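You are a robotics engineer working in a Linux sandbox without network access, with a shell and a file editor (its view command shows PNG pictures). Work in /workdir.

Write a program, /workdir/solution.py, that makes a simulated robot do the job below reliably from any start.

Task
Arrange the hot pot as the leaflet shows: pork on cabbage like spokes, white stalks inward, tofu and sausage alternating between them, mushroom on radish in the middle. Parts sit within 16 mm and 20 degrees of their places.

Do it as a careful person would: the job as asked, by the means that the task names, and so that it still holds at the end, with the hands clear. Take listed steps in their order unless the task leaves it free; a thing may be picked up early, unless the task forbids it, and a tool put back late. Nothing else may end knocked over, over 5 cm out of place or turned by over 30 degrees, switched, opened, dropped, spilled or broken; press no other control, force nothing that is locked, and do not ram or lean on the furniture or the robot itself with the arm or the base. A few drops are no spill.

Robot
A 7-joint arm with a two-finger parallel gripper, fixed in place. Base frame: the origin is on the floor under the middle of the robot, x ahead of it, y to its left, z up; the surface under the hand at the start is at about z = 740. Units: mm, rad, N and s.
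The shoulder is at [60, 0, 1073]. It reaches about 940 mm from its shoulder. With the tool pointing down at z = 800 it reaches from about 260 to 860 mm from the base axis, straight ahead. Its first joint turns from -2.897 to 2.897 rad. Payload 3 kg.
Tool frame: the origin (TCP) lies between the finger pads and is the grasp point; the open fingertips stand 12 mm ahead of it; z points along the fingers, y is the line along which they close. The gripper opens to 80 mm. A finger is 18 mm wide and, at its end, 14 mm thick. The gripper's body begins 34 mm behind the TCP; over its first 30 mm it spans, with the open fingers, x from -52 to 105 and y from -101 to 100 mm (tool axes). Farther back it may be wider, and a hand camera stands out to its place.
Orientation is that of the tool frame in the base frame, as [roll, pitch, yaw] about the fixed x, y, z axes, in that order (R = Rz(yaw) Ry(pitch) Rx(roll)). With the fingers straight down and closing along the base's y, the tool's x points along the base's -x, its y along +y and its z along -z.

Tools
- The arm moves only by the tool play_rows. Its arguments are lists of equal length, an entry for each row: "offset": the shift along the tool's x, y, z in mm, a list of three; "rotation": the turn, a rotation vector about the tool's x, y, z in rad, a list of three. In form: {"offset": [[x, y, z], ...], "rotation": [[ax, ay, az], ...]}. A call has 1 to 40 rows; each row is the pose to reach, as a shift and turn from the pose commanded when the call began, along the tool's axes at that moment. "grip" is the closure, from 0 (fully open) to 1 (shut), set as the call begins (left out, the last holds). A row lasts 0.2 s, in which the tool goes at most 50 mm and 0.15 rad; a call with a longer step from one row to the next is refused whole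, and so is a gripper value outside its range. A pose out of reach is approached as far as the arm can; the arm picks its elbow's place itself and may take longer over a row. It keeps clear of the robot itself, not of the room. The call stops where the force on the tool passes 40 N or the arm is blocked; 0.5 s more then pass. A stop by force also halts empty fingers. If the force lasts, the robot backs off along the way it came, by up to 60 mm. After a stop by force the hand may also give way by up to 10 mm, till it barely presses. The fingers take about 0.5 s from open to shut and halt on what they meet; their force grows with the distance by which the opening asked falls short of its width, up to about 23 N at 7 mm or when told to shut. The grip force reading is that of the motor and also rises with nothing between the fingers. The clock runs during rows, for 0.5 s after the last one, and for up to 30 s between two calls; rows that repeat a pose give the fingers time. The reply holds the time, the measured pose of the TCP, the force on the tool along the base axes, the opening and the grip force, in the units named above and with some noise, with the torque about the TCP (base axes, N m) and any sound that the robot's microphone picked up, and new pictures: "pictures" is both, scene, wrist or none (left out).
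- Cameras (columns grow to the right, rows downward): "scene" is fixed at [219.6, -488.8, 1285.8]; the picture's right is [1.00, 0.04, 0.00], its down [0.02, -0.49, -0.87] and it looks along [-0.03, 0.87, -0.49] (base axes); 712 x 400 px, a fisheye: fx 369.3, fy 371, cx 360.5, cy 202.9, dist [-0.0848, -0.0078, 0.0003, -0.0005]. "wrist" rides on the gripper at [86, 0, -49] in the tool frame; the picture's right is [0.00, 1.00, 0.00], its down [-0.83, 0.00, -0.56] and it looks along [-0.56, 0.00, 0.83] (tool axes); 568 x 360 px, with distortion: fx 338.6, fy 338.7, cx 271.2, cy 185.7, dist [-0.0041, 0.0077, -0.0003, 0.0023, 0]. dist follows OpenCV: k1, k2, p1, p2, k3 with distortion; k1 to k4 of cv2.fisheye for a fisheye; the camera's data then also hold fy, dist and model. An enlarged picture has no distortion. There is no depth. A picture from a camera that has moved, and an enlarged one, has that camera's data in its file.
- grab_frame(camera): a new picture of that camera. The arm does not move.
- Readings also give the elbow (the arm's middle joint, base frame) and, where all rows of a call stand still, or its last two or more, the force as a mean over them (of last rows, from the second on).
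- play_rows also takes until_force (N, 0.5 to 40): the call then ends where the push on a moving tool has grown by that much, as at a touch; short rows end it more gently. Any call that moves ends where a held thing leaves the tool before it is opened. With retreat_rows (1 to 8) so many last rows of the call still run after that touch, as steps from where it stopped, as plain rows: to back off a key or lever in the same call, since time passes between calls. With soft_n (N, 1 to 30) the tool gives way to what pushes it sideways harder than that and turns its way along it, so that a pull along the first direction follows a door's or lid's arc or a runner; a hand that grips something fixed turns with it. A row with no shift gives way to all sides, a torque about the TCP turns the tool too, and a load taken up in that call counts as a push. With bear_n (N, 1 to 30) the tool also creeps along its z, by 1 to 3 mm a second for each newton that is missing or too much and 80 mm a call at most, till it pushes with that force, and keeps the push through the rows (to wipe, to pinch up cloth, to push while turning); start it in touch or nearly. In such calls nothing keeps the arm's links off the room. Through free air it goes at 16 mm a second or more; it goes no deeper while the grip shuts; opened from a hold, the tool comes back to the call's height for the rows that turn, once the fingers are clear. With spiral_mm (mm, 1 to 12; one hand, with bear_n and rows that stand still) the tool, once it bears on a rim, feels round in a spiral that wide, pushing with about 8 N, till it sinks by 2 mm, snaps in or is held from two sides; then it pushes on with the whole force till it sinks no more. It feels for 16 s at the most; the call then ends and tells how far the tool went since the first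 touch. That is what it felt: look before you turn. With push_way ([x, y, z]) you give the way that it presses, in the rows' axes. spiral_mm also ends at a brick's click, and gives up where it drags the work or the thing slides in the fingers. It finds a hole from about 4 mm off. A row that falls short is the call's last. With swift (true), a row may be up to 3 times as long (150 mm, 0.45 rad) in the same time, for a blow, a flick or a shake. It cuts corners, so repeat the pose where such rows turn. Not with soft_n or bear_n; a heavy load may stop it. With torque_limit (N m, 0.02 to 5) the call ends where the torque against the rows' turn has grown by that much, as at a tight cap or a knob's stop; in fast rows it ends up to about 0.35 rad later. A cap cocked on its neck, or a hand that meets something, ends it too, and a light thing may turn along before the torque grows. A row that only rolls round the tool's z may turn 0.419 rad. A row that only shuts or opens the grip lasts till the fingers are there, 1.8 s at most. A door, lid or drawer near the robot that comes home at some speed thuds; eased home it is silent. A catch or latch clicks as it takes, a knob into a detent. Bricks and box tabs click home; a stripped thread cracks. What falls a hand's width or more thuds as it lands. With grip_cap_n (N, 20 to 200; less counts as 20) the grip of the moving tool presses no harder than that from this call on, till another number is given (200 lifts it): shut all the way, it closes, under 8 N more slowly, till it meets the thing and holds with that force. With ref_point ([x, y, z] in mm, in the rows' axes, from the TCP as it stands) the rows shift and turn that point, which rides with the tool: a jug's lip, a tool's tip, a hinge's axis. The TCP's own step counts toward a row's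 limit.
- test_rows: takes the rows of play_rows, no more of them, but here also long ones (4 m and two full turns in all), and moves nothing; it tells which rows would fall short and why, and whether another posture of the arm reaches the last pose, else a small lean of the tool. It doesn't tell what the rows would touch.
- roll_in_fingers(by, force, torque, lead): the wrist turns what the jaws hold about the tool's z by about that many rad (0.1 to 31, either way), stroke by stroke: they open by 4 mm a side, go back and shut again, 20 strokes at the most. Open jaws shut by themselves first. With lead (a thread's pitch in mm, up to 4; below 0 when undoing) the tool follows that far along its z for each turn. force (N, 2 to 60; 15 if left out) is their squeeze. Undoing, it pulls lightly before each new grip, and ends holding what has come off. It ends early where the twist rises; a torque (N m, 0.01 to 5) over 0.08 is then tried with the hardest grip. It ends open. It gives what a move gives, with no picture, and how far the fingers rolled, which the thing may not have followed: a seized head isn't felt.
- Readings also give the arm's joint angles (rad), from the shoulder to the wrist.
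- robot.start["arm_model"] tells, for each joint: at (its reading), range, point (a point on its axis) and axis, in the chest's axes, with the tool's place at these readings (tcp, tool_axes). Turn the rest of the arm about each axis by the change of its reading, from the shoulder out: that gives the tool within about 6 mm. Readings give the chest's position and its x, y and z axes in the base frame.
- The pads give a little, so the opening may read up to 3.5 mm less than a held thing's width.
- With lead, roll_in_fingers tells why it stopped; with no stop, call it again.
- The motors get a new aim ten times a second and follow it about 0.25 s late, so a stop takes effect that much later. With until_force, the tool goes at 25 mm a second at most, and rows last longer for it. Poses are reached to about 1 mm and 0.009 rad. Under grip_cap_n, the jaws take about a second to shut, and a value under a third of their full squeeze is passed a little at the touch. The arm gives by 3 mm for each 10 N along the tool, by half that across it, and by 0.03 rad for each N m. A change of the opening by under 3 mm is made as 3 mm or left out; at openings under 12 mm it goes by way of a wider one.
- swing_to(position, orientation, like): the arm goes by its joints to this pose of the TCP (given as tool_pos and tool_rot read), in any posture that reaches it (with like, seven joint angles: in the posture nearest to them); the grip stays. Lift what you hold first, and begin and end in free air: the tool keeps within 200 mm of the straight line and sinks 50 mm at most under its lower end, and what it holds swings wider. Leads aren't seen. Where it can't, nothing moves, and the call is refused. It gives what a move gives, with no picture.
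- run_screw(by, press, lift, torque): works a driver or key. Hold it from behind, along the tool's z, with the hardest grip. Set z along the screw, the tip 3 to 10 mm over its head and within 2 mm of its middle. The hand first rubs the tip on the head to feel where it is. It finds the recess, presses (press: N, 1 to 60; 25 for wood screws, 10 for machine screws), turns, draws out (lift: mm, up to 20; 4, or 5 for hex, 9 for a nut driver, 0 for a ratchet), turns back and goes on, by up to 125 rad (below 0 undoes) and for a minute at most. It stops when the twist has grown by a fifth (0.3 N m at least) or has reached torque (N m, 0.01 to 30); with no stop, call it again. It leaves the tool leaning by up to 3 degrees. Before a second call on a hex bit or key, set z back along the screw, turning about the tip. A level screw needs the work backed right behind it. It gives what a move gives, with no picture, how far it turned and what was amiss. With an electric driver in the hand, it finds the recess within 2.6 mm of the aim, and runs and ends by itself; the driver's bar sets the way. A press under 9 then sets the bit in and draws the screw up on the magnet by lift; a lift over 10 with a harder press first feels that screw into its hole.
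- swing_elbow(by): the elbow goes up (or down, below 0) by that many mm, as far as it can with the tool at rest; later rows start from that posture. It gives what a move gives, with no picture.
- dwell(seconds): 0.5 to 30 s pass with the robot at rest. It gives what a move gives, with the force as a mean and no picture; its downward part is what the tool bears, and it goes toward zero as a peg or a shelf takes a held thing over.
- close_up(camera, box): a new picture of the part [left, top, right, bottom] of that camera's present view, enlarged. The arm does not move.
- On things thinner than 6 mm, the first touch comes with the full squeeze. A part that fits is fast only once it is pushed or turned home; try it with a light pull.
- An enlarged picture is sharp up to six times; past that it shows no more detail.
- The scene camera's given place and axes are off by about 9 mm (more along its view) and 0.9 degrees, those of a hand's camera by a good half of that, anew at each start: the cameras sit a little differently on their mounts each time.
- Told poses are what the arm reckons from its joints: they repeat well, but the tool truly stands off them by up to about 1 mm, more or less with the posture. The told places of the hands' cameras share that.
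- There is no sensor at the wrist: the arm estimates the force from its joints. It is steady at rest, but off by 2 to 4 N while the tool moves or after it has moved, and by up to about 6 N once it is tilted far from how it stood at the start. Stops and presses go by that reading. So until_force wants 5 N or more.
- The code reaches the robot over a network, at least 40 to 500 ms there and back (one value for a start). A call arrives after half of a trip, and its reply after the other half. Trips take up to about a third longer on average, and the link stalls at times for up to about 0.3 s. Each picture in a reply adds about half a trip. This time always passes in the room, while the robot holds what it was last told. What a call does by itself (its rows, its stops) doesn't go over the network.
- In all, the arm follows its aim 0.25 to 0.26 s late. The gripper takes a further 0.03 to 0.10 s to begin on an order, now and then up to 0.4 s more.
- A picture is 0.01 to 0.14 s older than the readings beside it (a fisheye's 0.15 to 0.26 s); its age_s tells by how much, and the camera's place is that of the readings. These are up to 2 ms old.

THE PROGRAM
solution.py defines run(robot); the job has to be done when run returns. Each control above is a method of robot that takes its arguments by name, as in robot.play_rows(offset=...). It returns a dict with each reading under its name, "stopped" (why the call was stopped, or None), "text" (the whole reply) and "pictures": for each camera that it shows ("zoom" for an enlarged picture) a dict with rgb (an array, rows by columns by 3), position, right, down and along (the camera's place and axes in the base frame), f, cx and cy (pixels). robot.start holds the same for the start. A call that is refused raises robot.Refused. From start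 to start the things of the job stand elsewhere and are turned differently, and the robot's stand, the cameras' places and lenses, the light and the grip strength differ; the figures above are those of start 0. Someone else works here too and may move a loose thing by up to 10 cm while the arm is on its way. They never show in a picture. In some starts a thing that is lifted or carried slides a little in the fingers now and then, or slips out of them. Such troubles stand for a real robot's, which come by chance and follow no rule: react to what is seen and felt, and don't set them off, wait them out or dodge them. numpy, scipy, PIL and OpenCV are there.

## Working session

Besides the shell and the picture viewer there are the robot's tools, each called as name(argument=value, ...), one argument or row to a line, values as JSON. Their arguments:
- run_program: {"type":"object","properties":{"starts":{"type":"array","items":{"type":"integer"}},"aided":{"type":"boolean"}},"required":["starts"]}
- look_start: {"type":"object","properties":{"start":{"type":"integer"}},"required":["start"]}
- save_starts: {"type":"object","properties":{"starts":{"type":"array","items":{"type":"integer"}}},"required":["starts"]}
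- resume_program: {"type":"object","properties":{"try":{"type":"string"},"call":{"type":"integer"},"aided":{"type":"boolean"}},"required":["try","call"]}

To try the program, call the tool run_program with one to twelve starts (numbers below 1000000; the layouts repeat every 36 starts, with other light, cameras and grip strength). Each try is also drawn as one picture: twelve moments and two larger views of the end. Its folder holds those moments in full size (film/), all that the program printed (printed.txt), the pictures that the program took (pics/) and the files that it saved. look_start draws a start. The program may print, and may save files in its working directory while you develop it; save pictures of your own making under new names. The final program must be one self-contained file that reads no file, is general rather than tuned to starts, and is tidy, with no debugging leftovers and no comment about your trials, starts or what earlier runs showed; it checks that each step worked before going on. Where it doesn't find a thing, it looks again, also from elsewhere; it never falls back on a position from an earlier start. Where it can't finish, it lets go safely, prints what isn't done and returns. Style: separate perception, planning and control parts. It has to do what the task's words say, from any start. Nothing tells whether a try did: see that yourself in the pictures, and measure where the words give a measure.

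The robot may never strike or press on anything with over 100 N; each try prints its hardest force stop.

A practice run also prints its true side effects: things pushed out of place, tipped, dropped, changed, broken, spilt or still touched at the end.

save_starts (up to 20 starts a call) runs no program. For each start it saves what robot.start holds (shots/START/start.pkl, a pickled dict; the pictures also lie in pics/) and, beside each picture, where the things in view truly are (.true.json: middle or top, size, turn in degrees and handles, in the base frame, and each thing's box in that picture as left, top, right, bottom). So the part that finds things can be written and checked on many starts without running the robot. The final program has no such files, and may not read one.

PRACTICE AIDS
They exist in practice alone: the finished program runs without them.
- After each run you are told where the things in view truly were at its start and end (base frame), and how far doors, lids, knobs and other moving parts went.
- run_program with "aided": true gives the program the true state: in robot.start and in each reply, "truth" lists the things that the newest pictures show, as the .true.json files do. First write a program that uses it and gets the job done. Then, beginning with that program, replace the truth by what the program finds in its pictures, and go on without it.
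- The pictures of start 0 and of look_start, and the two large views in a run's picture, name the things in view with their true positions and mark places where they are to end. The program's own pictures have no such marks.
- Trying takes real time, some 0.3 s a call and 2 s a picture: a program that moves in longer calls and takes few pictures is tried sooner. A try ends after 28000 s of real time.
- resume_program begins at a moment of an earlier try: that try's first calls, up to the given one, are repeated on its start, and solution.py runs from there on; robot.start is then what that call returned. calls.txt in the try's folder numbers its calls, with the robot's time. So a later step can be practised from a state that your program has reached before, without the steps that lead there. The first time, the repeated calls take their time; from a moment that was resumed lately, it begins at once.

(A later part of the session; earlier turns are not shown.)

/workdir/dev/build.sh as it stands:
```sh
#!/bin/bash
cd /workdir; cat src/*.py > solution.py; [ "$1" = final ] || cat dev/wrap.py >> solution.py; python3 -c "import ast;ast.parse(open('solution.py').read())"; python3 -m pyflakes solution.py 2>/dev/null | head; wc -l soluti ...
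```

```bash
cd /workdir && cat src/f_control.py src/g_job.py
```

```text
# ======================================================================================================
# Control
# ======================================================================================================

LIGHT_PUSH = (2.3, 6.5)


class Setback(Exception):
    """A step did not work out."""


def pose_gap(pose, others):
    """By how many mm the hand at one pose is off other poses."""
    marks = [(0, 0, 0), (40, 0, 0), (0, 40, 0)]
    return np.linalg.norm(apply(pose, marks) - apply(others, marks), axis=-1).max(axis=-1)


class Arm:
    """Moves the hand, works the fingers and takes pictures, and checks each time what came of it."""

    def __init__(self, robot):
        self.robot, self.reading = robot, robot.start
        self.mount = None
        self.asked = 80.0
        self.way_out = UP

    @property
    def pose(self):
        return tool_pose(self.reading)

    @property
    def squeezes(self):
        return self.reading["gripper_force"] > 0.5

    @property
    def elbow_sags(self):
        return abs(self.reading["joint angles"][2]) > 0.9

    def call(self, control, **arguments):
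        try:
            self.reading = control(**arguments)
        except self.robot.Refused as refusal:
            raise Setback(f"a move was refused ({refusal})") from None

    def rows(self, poses):
        steps = np.linalg.inv(self.pose) @ poses
        turns = [np.zeros(3)]
        for vector in Rotation.from_matrix(steps[:, :3, :3]).as_rotvec():
            alike = vector + np.outer((0, -2 * np.pi, 2 * np.pi), unit(vector))
            turns.append(alike[np.linalg.norm(alike - turns[-1], axis=1).argmin()])
        return {"offset": steps[:, :3, 3].tolist(), "rotation": np.array(turns[1:]).tolist()}

    def can_follow(self, route):
        try:
            return "would fall short" not in self.robot.test_rows(**self.rows(trail([self.pose, *route], 130, 0.6)))
        except self.robot.Refused:
            return False

    def play(self, route, step, **options):
        """Plays a route until it ends or something stops it. Returns the poses that are left."""
        poses = trail([self.pose, *route], step, 0.13)
        for first in range(0, len(poses), 20):
            batch = poses[first:first + 20]
            self.call(self.robot.play_rows, **self.rows(batch), **options)
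            misses = pose_gap(self.pose, batch)
            if self.reading["stopped"] or misses[-1] > 15:
                return list(poses[first + misses.argmin():])
        return []

    def follow(self, route, opening=None, step=40, slack=10, check=None, **options):
        """Goes along a route, setting the fingers on the way. Where a load stirs, it is checked before going on."""
        goal = route[-1]
        if opening is not None and opening != self.asked:
            self.asked, options["grip"] = opening, 1 - opening / 80
        for _ in range(10):
            route = self.play(route, step, **options)
            if not route or "left the tool" not in (self.reading["stopped"] or ""):
                break
            if check:
                check()
        if pose_gap(self.pose, goal) > slack:
            raise Setback(f"the hand ended {pose_gap(self.pose, goal):.0f} mm short ({self.reading['stopped']})")

    def descend(self, pose, way_out, slack, check=None):
        """Comes down to a pose slowly, and stops at a touch."""
        self.way_out = way_out
        self.follow([shifted(pose, 22 * way_out)], step=5, slack=8, check=check, until_force=7)
        self.follow([pose], step=3, slack=slack, check=check, until_force=7)

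    def drag(self, pose, shift):
        """Feels down to about a pose, and shifts the hand in short steps, bearing lightly. Returns how far it got."""
        self.descend(shifted(pose, 3 * UP), UP, slack=3)
        idle, gone = self.reading["ft_force"][2], 0.0
        while gone < 1 and self.pose[2, 3] > pose[2, 3] - 8:
            push = self.reading["ft_force"][2] - idle
            if push < LIGHT_PUSH[0] or push > LIGHT_PUSH[1]:
                step = UP * (-0.8 if push < LIGHT_PUSH[0] else 0.8)
            else:
                step = 5 * unit(shift)
                gone += 5 / np.linalg.norm(shift)
            if self.play([shifted(self.pose, step)], 3, until_force=9) or self.pose[2, 3] > pose[2, 3] + 8:
                break
        return shift * gone

    def rise(self, check=None):
        """Goes back up the way the hand came down."""
        if self.pose[2, 3] < CARRY_Z - 10:
            self.follow([raised(self.pose, CARRY_Z, self.way_out)], step=15, check=check)

    def stand(self, **options):
        self.call(self.robot.play_rows, offset=[[0, 0, 0]], rotation=[[0, 0, 0]], **options)

    def set_fingers(self, opening, **options):
        self.asked = opening
        self.stand(grip=1 - opening / 80, **options)
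        if self.reading["stopped"] or not (self.squeezes or abs(self.reading["finger_gap"] - opening) < 1):
            self.stand()

    def lift_elbow(self):
        """Moves near the base let the elbow sink to one side. Undoing that needs free air all round."""
        self.call(self.robot.swing_elbow, by=200)
        if self.elbow_sags:
            self.call(self.robot.swing_to, position=self.reading["tool_pos"], orientation=self.reading["tool_rot"],
                      like=[float(azimuth(self.pose[:3, 3])), 0.3, 0, 1.65, 0, 1.2, -WRIST_MIDDLE])

    def view(self):
        self.stand(pictures="wrist")
        view = View(self.reading["pictures"]["wrist"], self.pose, self.reading["finger_gap"])
        if self.mount is not None:
            view.correct(self.mount)
            view.mask_fingers()
        return view


# ======================================================================================================
# The job
# ======================================================================================================

MOST_STEPS = 300
MOST_TRIES = 20
MOST_SEARCHES = 10
MOST_SURVEYS = 8
HIGH_Z = 1080.0
TROUBLES = (Setback, ValueError, IndexError, cv2.error)  # the last three come of pictures that show too little


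class Cook:
    """Fills the leaflet's places in its order. Every step starts from what was last seen, so mishaps are mended."""

    def __init__(self, robot):
        self.arm = Arm(robot)
        self.scene = self.finder = self.planner = None
        self.needs_survey, self.needs_check = True, True
        self.surveys = self.searches = 0
        self.tries = Counter()

    # -------------------------------------------------------------------------------------------- looking

    def view_from_above(self, point, distance, yaw, slant):
        """A view from so high up that nothing on the counter is in the way."""
        self.arm.follow([viewpoint(np.asarray(point, float), distance, yaw, slant)], 80, slack=150)
        return self.arm.view()

    def find_pot(self):
        """The pot's middle and four views of it from all round."""
        ahead = azimuth(self.arm.pose[:3, 3])
        for bearing in ahead + np.array([0, -0.5, -1.0, 0.5, -1.5, 1.0]):
            point = SHOULDER * (1, 1, 0) + (500 * np.cos(bearing), 500 * np.sin(bearing), 765)
            centre = spot_pot(self.view_from_above(point, 480, bearing, 0.49))
            if centre is not None:
                centre = spot_pot(self.view_from_above((*centre, 770), 430, azimuth(centre), 0.18))
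            if centre is not None:
                return centre, [self.view_from_above((*centre, 770), 435, azimuth(centre) + yaw, slant)
                                for yaw, slant in ((-1.3, 0.52), (0, 0.18), (1.5, 0.52), (3.1, 0.26))]
        raise Setback("the pot is not to be seen")

    def survey(self):
        """Finds the pot, the camera's true place on the hand, the furniture and the food."""
        self.surveys += 1
        if self.scene:
            self.stand_back()
        self.arm.follow([raised(self.arm.pose, HIGH_Z + 40)], 80, slack=100)
        centre, pot_views = self.find_pot()
        classify(pot_views)
        counter = self.scene.counter if self.scene else counter_pose(pot_views, centre)
        others = [self.view_from_above(apply(counter, [(x, y, 15)])[0], 430, heading(counter) + np.pi / 2, slant)
                  for x, y, slant in ((350, -90, 0.26), (350, 100, 0.52), (0, 200, 0.52),
                                      (-350, 100, 0.52), (-350, -90, 0.26))]
        calibration = calibrate(pot_views, others, centre)
        if calibration is None:
            raise Setback("the views of the pot do not agree")
        self.arm.mount, centre = calibration
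        views = pot_views + others
        for view in views:
            view.correct(self.arm.mount)
            view.mask_fingers()
        palette = classify(views)
        pot = pot_pose(pot_views, palette, centre, heading(self.scene.pot) if self.scene else heading(counter) + 0.8)
        if self.scene is None:
            counter = counter_pose(views, centre)
            self.scene = Scene(pot, counter, find_borders(views, counter))
        self.scene.move_pot(pot)
        self.finder, self.planner = Finder(self.scene, palette), Planner(self.scene)
        self.finder.find_furniture(views)
        self.finder.discover(views, self.scene.counter[:3, 3], (640, 400))
        self.needs_survey = False

    def route(self, start, goal, points, pieces, before=(), after=(), loaded=False):
        """A clear route that the arm can follow, with what comes before and after it, or None."""
        routes = itertools.islice(self.planner.routes(start, goal, points, pieces, loaded), 2 + loaded)
        return next((route for route in routes if self.arm.can_follow([*before, *route, *after])), None)

    def stand_back(self):
        """Takes the hand high above the pot's far side, where the upper arm leans forward, and the elbow up."""
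        self.arm.rise()
        bearing = azimuth(self.scene.pot[:3, 3])
        goal = pose_of([*(SHOULDER + 650 * spin(bearing)[:, 0])[:2], HIGH_Z], spin(bearing + WRIST_MIDDLE) @ DOWN)
        route = self.route(self.arm.pose, goal, hand_points(80), self.scene.pieces)
        self.arm.follow(route or [raised(self.arm.pose, HIGH_Z), goal], 80, slack=60)
        if self.arm.elbow_sags:
            self.arm.lift_elbow()

    def watch_pot(self, view):
        """Breaks off the step if the pot is no longer where it was."""
        if self.surveys < MOST_SURVEYS and self.finder.pot_has_moved(view):
            self.needs_survey = True
            raise Setback("the pot has moved")

    def watch_pieces(self, view, around, pieces):
        """Breaks off the step if a piece near a point is no longer where it was."""
        for piece in pieces:
            if apart(piece.centre, around) < 90 and piece.alarms < 2 and self.finder.has_moved(piece, view):
                piece.alarms += 1
                self.scene.doubt(piece)
                raise Setback(f"a piece of {piece.kind.name} has moved")

    def look(self, point, distance, reach, wanted=None):
        """Looks at a point from two sides and takes in what is around it."""
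        views = []
        for _ in range(2):
            hands = self.planner.viewpoints(point, distance, self.arm.pose, views, wanted)[:24]
            routes = (self.route(self.arm.pose, hand, hand_points(80), self.scene.pieces) for hand in hands)
            route = next((route for route in routes if route), None)
            if route is None:
                self.stand_back()
                raise Setback("there is no place to look from")
            self.arm.follow(route, 80)
            views.append(self.arm.view())
            self.watch_pot(views[-1])
        self.finder.update(views, point, reach, wanted)
        return views

    def inspect(self, piece):
        return self.look(piece.centre, 220, 80, piece)

    def search(self):
        """Looks for missing pieces where one was last seen, and then all over the counter."""
        self.searches += 1
        start = self.scene.pot[:3, 3] if self.scene.lost_at is None else self.scene.lost_at
        start = np.array([*start[:2], TABLE_Z + 15])
        points = apply(self.scene.counter, list(itertools.product((-450, -240, 0, 240, 450), (-100, 100), [15])))
        for point in [start, *sorted(points, key=lambda point: apart(point, start))]:
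            if self.scene.incomplete:
                self.look(point, 330, 170)
        self.scene.lost_at = None
        self.needs_survey = self.scene.incomplete or self.searches % 3 == 0

    # ------------------------------------------------------------------------------------------- carrying

    def choose(self, piece, goal):
        """The best move that the arm can make all through, with the route to its beginning, or None."""
        self.planner.shunned = [(pose, 8) for pose in piece.failed_at]
        others, start = self.scene.besides(piece), self.arm.pose
        for move in itertools.islice(self.planner.moves(piece, goal), 25):
            if not self.planner.finish(piece.kind, move, goal, others):
                continue
            route = self.route(start, move.hover, hand_points(80), self.scene.pieces, after=[move.pick, move.hover])
            if route is None:
                self.planner.shun(move.pick)
            elif self.route(move.hover, raised(move.put, CARRY_Z), move.loaded(piece.kind), others,
                            route, [move.put], loaded=True):
                return move, route
            else:
                self.planner.shun(move.put)
        return None

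    def check_load(self, piece, move):
        """Makes sure that a piece is in the fingers and notes how it lies there. Returns the view without it."""
        view = self.arm.view()
        grasp = self.finder.in_hand(piece.kind, view, move.grasp)
        if grasp is None and not self.arm.squeezes:
            self.let_go(piece, move)
            raise Setback(f"the {piece.kind.name} has slipped out")
        if grasp is not None:
            move.grasp = grasp
        view.mask(apply(view.tool @ np.linalg.inv(move.grasp), piece.kind.solid.corners), 10)
        return view

    def take(self, piece, move):
        """Comes down around a piece and closes the fingers until they feel it."""
        self.arm.descend(move.pick, move.way_out, slack=4)
        for grip in move.grips:
            self.arm.set_fingers(grip, grip_cap_n=piece.kind.cap)
            if self.arm.squeezes:
                return
            self.arm.set_fingers(move.release)
        self.scene.doubt(piece)
        raise Setback(f"the fingers closed on no {piece.kind.name}")

    def bring(self, piece, move, goal):
        """Lifts a piece that is held and brings it down to its goal."""
        others, planned = self.scene.besides(piece), move.grasp
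        check = functools.partial(self.check_load, piece, move)
        self.arm.rise(check)
        if not self.arm.squeezes:
            check()
        route = self.route(self.arm.pose, raised(move.put, CARRY_Z), move.loaded(piece.kind), others,
                           after=[move.put], loaded=True)
        if route is None:
            raise Setback(f"there is no way on with the {piece.kind.name}")
        self.arm.follow(route, check=check)
        view = check()
        self.watch_pot(view)
        self.watch_pieces(view, move.put[:3, 3], others)
        if move.grasp is not planned:
            if not (self.planner.finish(piece.kind, move, goal, others)
                    and self.arm.can_follow([raised(move.put, CARRY_Z), move.put])):
                raise Setback(f"the {piece.kind.name} has slid too far in the fingers")
            self.arm.follow([raised(move.put, CARRY_Z)], check=check)
        self.arm.descend(move.put, UP, slack=7, check=check)

    def bring_back(self, piece, move):
        """Brings a piece that is held back down to where it lay."""
        check = functools.partial(self.check_load, piece, move)
        self.arm.rise(check)
        move.pick = shifted(piece.pose @ move.grasp, UP)
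        routes = self.planner.routes(self.arm.pose, move.hover, move.loaded(piece.kind), self.scene.besides(piece),
                                     loaded=True)
        self.arm.follow(next(routes, [move.hover]), check=check)
        self.arm.descend(move.pick, move.way_out, slack=np.inf, check=check)

    def let_go(self, piece, move):
        if self.arm.asked < move.release:
            self.arm.set_fingers(move.release)
            piece.pose = self.scene.lowered(piece, self.arm.pose @ np.linalg.inv(move.grasp))
            self.scene.doubt(piece)

    def carry(self, piece, goal, views):
        """Takes a piece to a goal, after a last look from just above it. Tells whether there was a way to try."""
        choice = self.choose(piece, goal)
        if choice is None:
            return False
        move, route = choice
        self.arm.follow(route, move.opening)
        view = self.arm.view()
        self.watch_pieces(view, piece.centre, self.scene.pieces)
        shift = self.finder.refine(piece, [*views, view])
        move.pick = shifted(move.pick, shift * (np.linalg.norm(shift) < 4))
        self.needs_check = True
        try:
            self.take(piece, move)
            self.bring(piece, move, goal)
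            piece.setbacks, piece.times_stuck, piece.failed_at = 0, 0, ()
        except TROUBLES:
            holding = self.arm.asked < move.release
            piece.setbacks += 1
            piece.failed_at += (move.put if holding else move.pick,)
            if holding:
                self.bring_back(piece, move)
            raise
        finally:
            self.let_go(piece, move)
            self.arm.rise()
        return True

    def set_aside(self, piece, views):
        """Lays a piece upright on a free spot or, if it is on its side and that can't be done, as it lies."""
        ways = (True, False) if piece.tilt > 1 and not piece.on_edge else (True,)
        done = any(self.carry(piece, self.planner.goal_aside(piece, upright), views) for upright in ways)
        piece.times_aside += done
        return done

    def draw(self, piece, shift):
        """Draws a piece along with the fingertips on its top. Tells whether there was a way to try."""
        for hand, opening in self.planner.presses(piece, shift):
            route = self.route(self.arm.pose, raised(hand, CARRY_Z), hand_points(80), self.scene.pieces,
                               after=[hand, shifted(hand, shift)])
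            if route:
                piece.times_drawn += 1
                self.needs_check = True
                self.scene.doubt(piece)
                try:
                    self.arm.follow(route, opening)
                    piece.pose = shifted(piece.pose, self.arm.drag(hand, shift))
                finally:
                    self.arm.rise()
                return True
        return False

    # ------------------------------------------------------------------------------------------- deciding

    def occupant(self, place):
        """The piece that sits rightly at a place, or None. What has been hard to mend may use more of the margin."""
        if place is None or place.base and not self.occupant(place.base):
            return None
        limits = (11, 0.2) if self.tries[place] < 4 else (14.5, 0.31)
        pose = place.pose(self.scene.pot)
        return next((piece for piece in self.scene.pieces
                     if piece.kind is place.kind and np.less(misplacement(piece, pose), limits).all()), None)

    def spare(self, kind):
        settled = [self.occupant(place) for place in PLACES]
        return [piece for piece in self.scene.pieces if piece.kind is kind and piece not in settled]

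    def next_place(self):
        """The first place in the leaflet's order that is still empty and can be worked at, or None."""
        return next((place for place in PLACES if not self.occupant(place) and self.tries[place] < MOST_TRIES
                     and self.spare(place.kind) and (not place.base or self.occupant(place.base))), None)

    def intruder(self, place, piece):
        """The other piece that most likely leaves the fingers no room at a place, or None."""
        homes = {self.occupant(home): home.pose(self.scene.pot) for home in PLACES}
        misses = {other: misplacement(other, homes[other])[0] if other in homes else np.inf
                  for other in self.scene.besides(piece) if apart(other.centre, place.pose(self.scene.pot)[:3, 3]) < 75}
        return max((other for other in misses if misses[other] > 6), key=misses.get, default=None)

    def stuck(self):
        """A piece that is being worked free in the pot, or None. What was taken out for its sake has to wait."""
        return next((piece for piece in self.scene.pieces if 0 < piece.times_stuck < MOST_TRIES
                     and self.scene.in_pot(piece) and piece in self.spare(piece.kind)), None)

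    def take_away(self, piece):
        """Sets a piece aside after a close look. Tells whether it is gone or there was a way to try."""
        views = self.inspect(piece)
        return piece not in self.scene.pieces or self.set_aside(piece, views)

    def loosen(self, piece):
        """Helps a piece that can't be taken: draws it along, takes a neighbour away, or else draws a neighbour."""
        piece.setbacks += 1
        piece.times_stuck += 1
        remedies = self.planner.remedies(piece)
        own = [shift for mover, shift in remedies if mover is piece and piece.times_stuck % 3]
        near = [other for other in sorted(self.scene.besides(piece), key=piece.gap_to)
                if piece.gap_to(other) < 45 and not self.scene.lying_on(other)]
        if not (any(self.draw(piece, shift) for shift in own[:10]) or any(map(self.take_away, near))
                or any(self.draw(*remedy) for remedy in remedies[:20])):
            piece.times_stuck += 3

    def clear_away(self, piece):
        """Works at getting a piece out of the way, beginning with what lies on it."""
        piece = (self.scene.lying_on(piece) + [piece])[0]
        if not self.take_away(piece):
            self.loosen(piece)

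    def fill(self, place):
        """Does the next thing that helps to fill a place."""
        self.tries[place] += 1
        pose, base = place.pose(self.scene.pot), self.occupant(place.base)
        piece = min(self.spare(place.kind), key=lambda piece: (
            apart(piece.centre, pose[:3, 3]) + 300 * (piece.setbacks + piece.tilt) - 500 * self.scene.in_pot(piece)))
        in_the_way = self.scene.lying_on(piece) + [
            other for other in self.scene.besides(piece) if other is not base
            and place.kind.solid.distance(pose, apply(other.pose, other.kind.solid.middles) - 4 * UP).min() < 2]
        if in_the_way:
            return self.clear_away(in_the_way[0])
        views = self.inspect(piece)
        if piece not in self.scene.pieces or self.occupant(place):
            return
        if self.carry(piece, self.planner.goal_at(place, base), views):
            return
        intruder = self.intruder(place, piece)
        if not piece.setbacks:
            piece.setbacks += 1
            self.stand_back()
        elif intruder and piece.times_aside > (piece.tilt > 1):
            piece.times_aside = 0
            self.clear_away(intruder)
        elif not self.set_aside(piece, views):
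            self.loosen(piece)

    def step(self):
        """Does what is due next. Tells whether there was anything."""
        if self.scene and self.arm.elbow_sags:
            with contextlib.suppress(Setback):
                self.stand_back()
        if self.needs_survey and self.surveys < MOST_SURVEYS:
            self.survey()
        elif self.scene is None:
            return False
        elif self.scene.doubted:
            piece = self.scene.doubted.pop()
            if piece in self.scene.pieces:
                self.inspect(piece)
        elif (self.scene.incomplete and self.searches < MOST_SEARCHES
              and (self.scene.lost_at is not None or not self.next_place())):
            self.search()
        elif self.stuck():
            self.clear_away(self.stuck())
        elif self.next_place():
            self.fill(self.next_place())
        elif self.needs_check:
            self.look(self.scene.pot[:3, 3] + 25 * UP, 340, 140)
            self.needs_check = False
        else:
            return False
        return True


def run(robot):
    cook = Cook(robot)
    for _ in range(MOST_STEPS):
        try:
            if not cook.step():
                break
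        except TROUBLES as trouble:
            print(f"Trying again: {trouble}.")
    if cook.scene is None:
        print("Not done: nothing was arranged, because the pot was not found.")
        return
    with contextlib.suppress(*TROUBLES):
        cook.stand_back()
    undone = [str(place) for place in PLACES if not cook.occupant(place)]
    print("Not done: " + ", ".join(undone) + "." if undone else "The hot pot is arranged.")
```

```bash
cd /workdir && dev/build.sh && cat dev/wrap.py
```

```text
2171 solution.py


# ---- development logging
import pickle as _pk, sys as _sys, time as _time, traceback as _tb
_LOG = open('log.txt', 'w', buffering=1); _V = []; _ST = {}
def _l(*a): print('%6.1f' % _ST['cook'].arm.reading['time_s'] if 'cook' in _ST else '', *a, file=_LOG)
np.set_printoptions(suppress=True, precision=1, linewidth=200)
def _p(p): return '%s(%.0f,%.0f,%.0f y%.0f t%.0f q%.2f)' % (p.kind.name[:3], *p.centre, np.degrees(heading(p.pose)), np.degrees(p.tilt), p.quality)
def _hook(cls, name, after, before=None):
    f = getattr(cls, name)
    def g(self, *a, **k):
        b = before(self, *a, **k) if before else None
        try: r = f(self, *a, **k)
        except Setback as e:
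            if not getattr(e, 'told', 0): e.told = 1; _l('SETBACK', name, e)
            raise
        except Exception as e:
            if not getattr(e, 'told', 0): e.told = 1; _l('ERROR', _tb.format_exc())
            raise
        after(self, r, b, *a, **k); return r
    setattr(cls, name, g)
def _snap():
    S = _ST['cook'].scene
    return None if S is None else [(p.kind.name, p.pose.copy(), p.quality, p.seen_closely) for p in S.pieces]
class _Spy:
    def __init__(s, r): s._r = r
    def __getattr__(s, n):
        f = getattr(s._r, n)
        if n in ('start', 'Refused'): return f
        def g(**k):
            _ST['calls'] = _ST.get('calls', 0) + 1
            r = f(**k); _ST['reply'] = r
            if n == 'test_rows' and 'would fall short' in r: _l('  test_rows no:', str(r['would fall short'])[:200])
            if n in ('play_rows', 'swing_to') and r['stopped']: _l('  STOPPED', r['stopped'], r['ft_force'])
            if n in ('play_rows', 'swing_to') and 'sound' in r['text']: _l('  SOUND', [x for x in r['text'].split('\n') if 'sound' in x])
            if n in ('swing_to', 'swing_elbow'): _l('  elbow', n, r['joint angles'])
            return r
        return g
def _view(self, v, b):
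    r = _ST['reply']; v.n = len(_V)
    _V.append(dict(pic={k: x for k, x in r['pictures']['wrist'].items() if k != 'rgb'}, jpg=cv2.imencode('.png', r['pictures']['wrist']['rgb'])[1], tool=v.tool, gap=v.gap, truth=r.get('truth'), pieces=_snap(), by=_sys._getframe(2).f_code.co_name, call=_ST['calls'], move=_ST.get('move')))
_hook(Arm, 'view', _view)
_hook(Arm, 'set_fingers', lambda s, r, b, w, **k: _l('  fingers %.1f -> %.1f %.1fN' % (w, s.reading['finger_gap'], s.reading['gripper_force'])))
_hook(Arm, 'descend', lambda s, r, b, p, *a, **k: _l('  down', (s.pose - p)[:3, 3], 'F', s.reading['ft_force'], 'grip', s.reading['finger_gap'], s.reading['gripper_force'], 'q3 %.1f' % s.reading['joint angles'][2]))
_hook(Arm, 'follow', lambda *a, **k: None)
def _upd(s, r, b, views, around, reach, wanted=None):
    out = []
    for p in s.scene.pieces:
        if p not in b: out.append('+' + _p(p))
        elif p is wanted or np.linalg.norm(p.centre - b[p][:3, 3]) > 3 or angle_between(p.pose[:3, 2], b[p][:3, 2]) > .2: out.append(('*' if p is wanted else '~') + _p(p) + 'd%.0f' % np.linalg.norm(p.centre - b[p][:3, 3]))
    out += ['-' + _p(p) for p in b if p not in s.scene.pieces]
    _l('  look', [v.n for v in views], *out)
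_hook(Finder, 'update', _upd, lambda s, *a, **k: {p: p.pose.copy() for p in s.scene.pieces})
_hook(Finder, 'refine', lambda s, r, b, p, vs: np.linalg.norm(r) > 2 and _l('  refine', vs[-1].n, r))
_hook(Finder, 'in_hand', lambda s, r, b, k, v, g: r is g or _l('  IN HAND', v.n, None if r is None else (np.linalg.inv(r) - np.linalg.inv(g))[:3, 3], _ST['cook'].arm.reading['gripper_force']))
_hook(Cook, 'survey', lambda s, r, b: _l('bearings', s.arm.mount[:3], s.arm.mount[3:] * 57.3, s.scene.pot[:2, 3], round(np.degrees(heading(s.scene.pot)), 1), *map(_p, s.scene.pieces)))
_hook(Cook, 'fill', lambda *a: None, lambda s, place: _l('FILL', place, 'try', s.tries[place], 'call', _ST['calls'], 'cpu %.0f' % _time.process_time()))
_hook(Cook, 'search', lambda *a: None, lambda s: _l('SEARCH', [k.name for k in KINDS if s.scene.lacking(k)]))
def _ch(s, r, b, p, goal):
    if r is None: return _l('  no move', _p(p), 'play', goal.play, goal.tilt)
    m = r[0]; _ST['move'] = (p.kind.name, m.grasp.copy(), m.put.copy()); T = m.put @ np.linalg.inv(m.grasp)
    _l('  move' + ' ASIDE' * (goal.play == 10), 'g', m.grasp[:3, 3], 'op %.0f lean %.0f/%.0f tw %.1f/%.1f' % (m.opening, np.degrees(np.linalg.norm(lean_of(m.pick))), np.degrees(np.linalg.norm(lean_of(m.put))), twist_of(m.pick), twist_of(m.put)), 'to', T[:3, 3], 'r %.0f' % apart(m.pick[:3, 3], SHOULDER))
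_hook(Cook, 'choose', _ch)
for _n in ('take', 'bring', 'look', 'watch_pot', 'watch_pieces', 'check_load', 'step'): _hook(Cook, _n, lambda *a, **k: None)
_init = Cook.__init__
def _i(s, robot): _init(s, robot); _ST['cook'] = s
Cook.__init__ = _i
_run = run
def run(robot):
    try: _run(_Spy(robot))
    except Exception: _tb.print_exc(); _l(_tb.format_exc())
    c = _ST['cook']; S = c.scene
    if S is not None:
        _l('END cpu %.0f' % _time.process_time(), *map(_p, S.pieces))
        _pk.dump(dict(views=_V, mount=c.arm.mount, palette=c.finder.palette.__dict__, scene={k: x for k, x in S.__dict__.items() if k not in ('pieces', 'doubted')}, end=_snap()), open('log.pkl', 'wb'))
    else: _pk.dump(dict(views=_V), open('log.pkl', 'wb'))
_hook(Cook, 'bring_back', lambda *a: None, lambda *a: _l('  BRING BACK'))
_hook(Cook, 'take_away', lambda *a: None, lambda s, p, *a: _l('  CLEAR', _p(p)))
def _pr(s, r, b, p, sh): _l('  drag', sh, r, (s.pose - p)[:3, 3], 'F', s.reading['ft_force'])
_hook(Arm, 'drag', _pr)
_hook(Cook, 'draw', lambda s, r, b, p, sh: _l('  DRAW', r, b, sh), lambda s, p, sh: _p(p))
_hook(Cook, 'loosen', lambda *a: None, lambda s, p: _l('  LOOSEN', _p(p), p.times_stuck))
_step = Cook.step
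Cook.step = lambda s: s.arm.reading['time_s'] < 2000 and _step(s)
```

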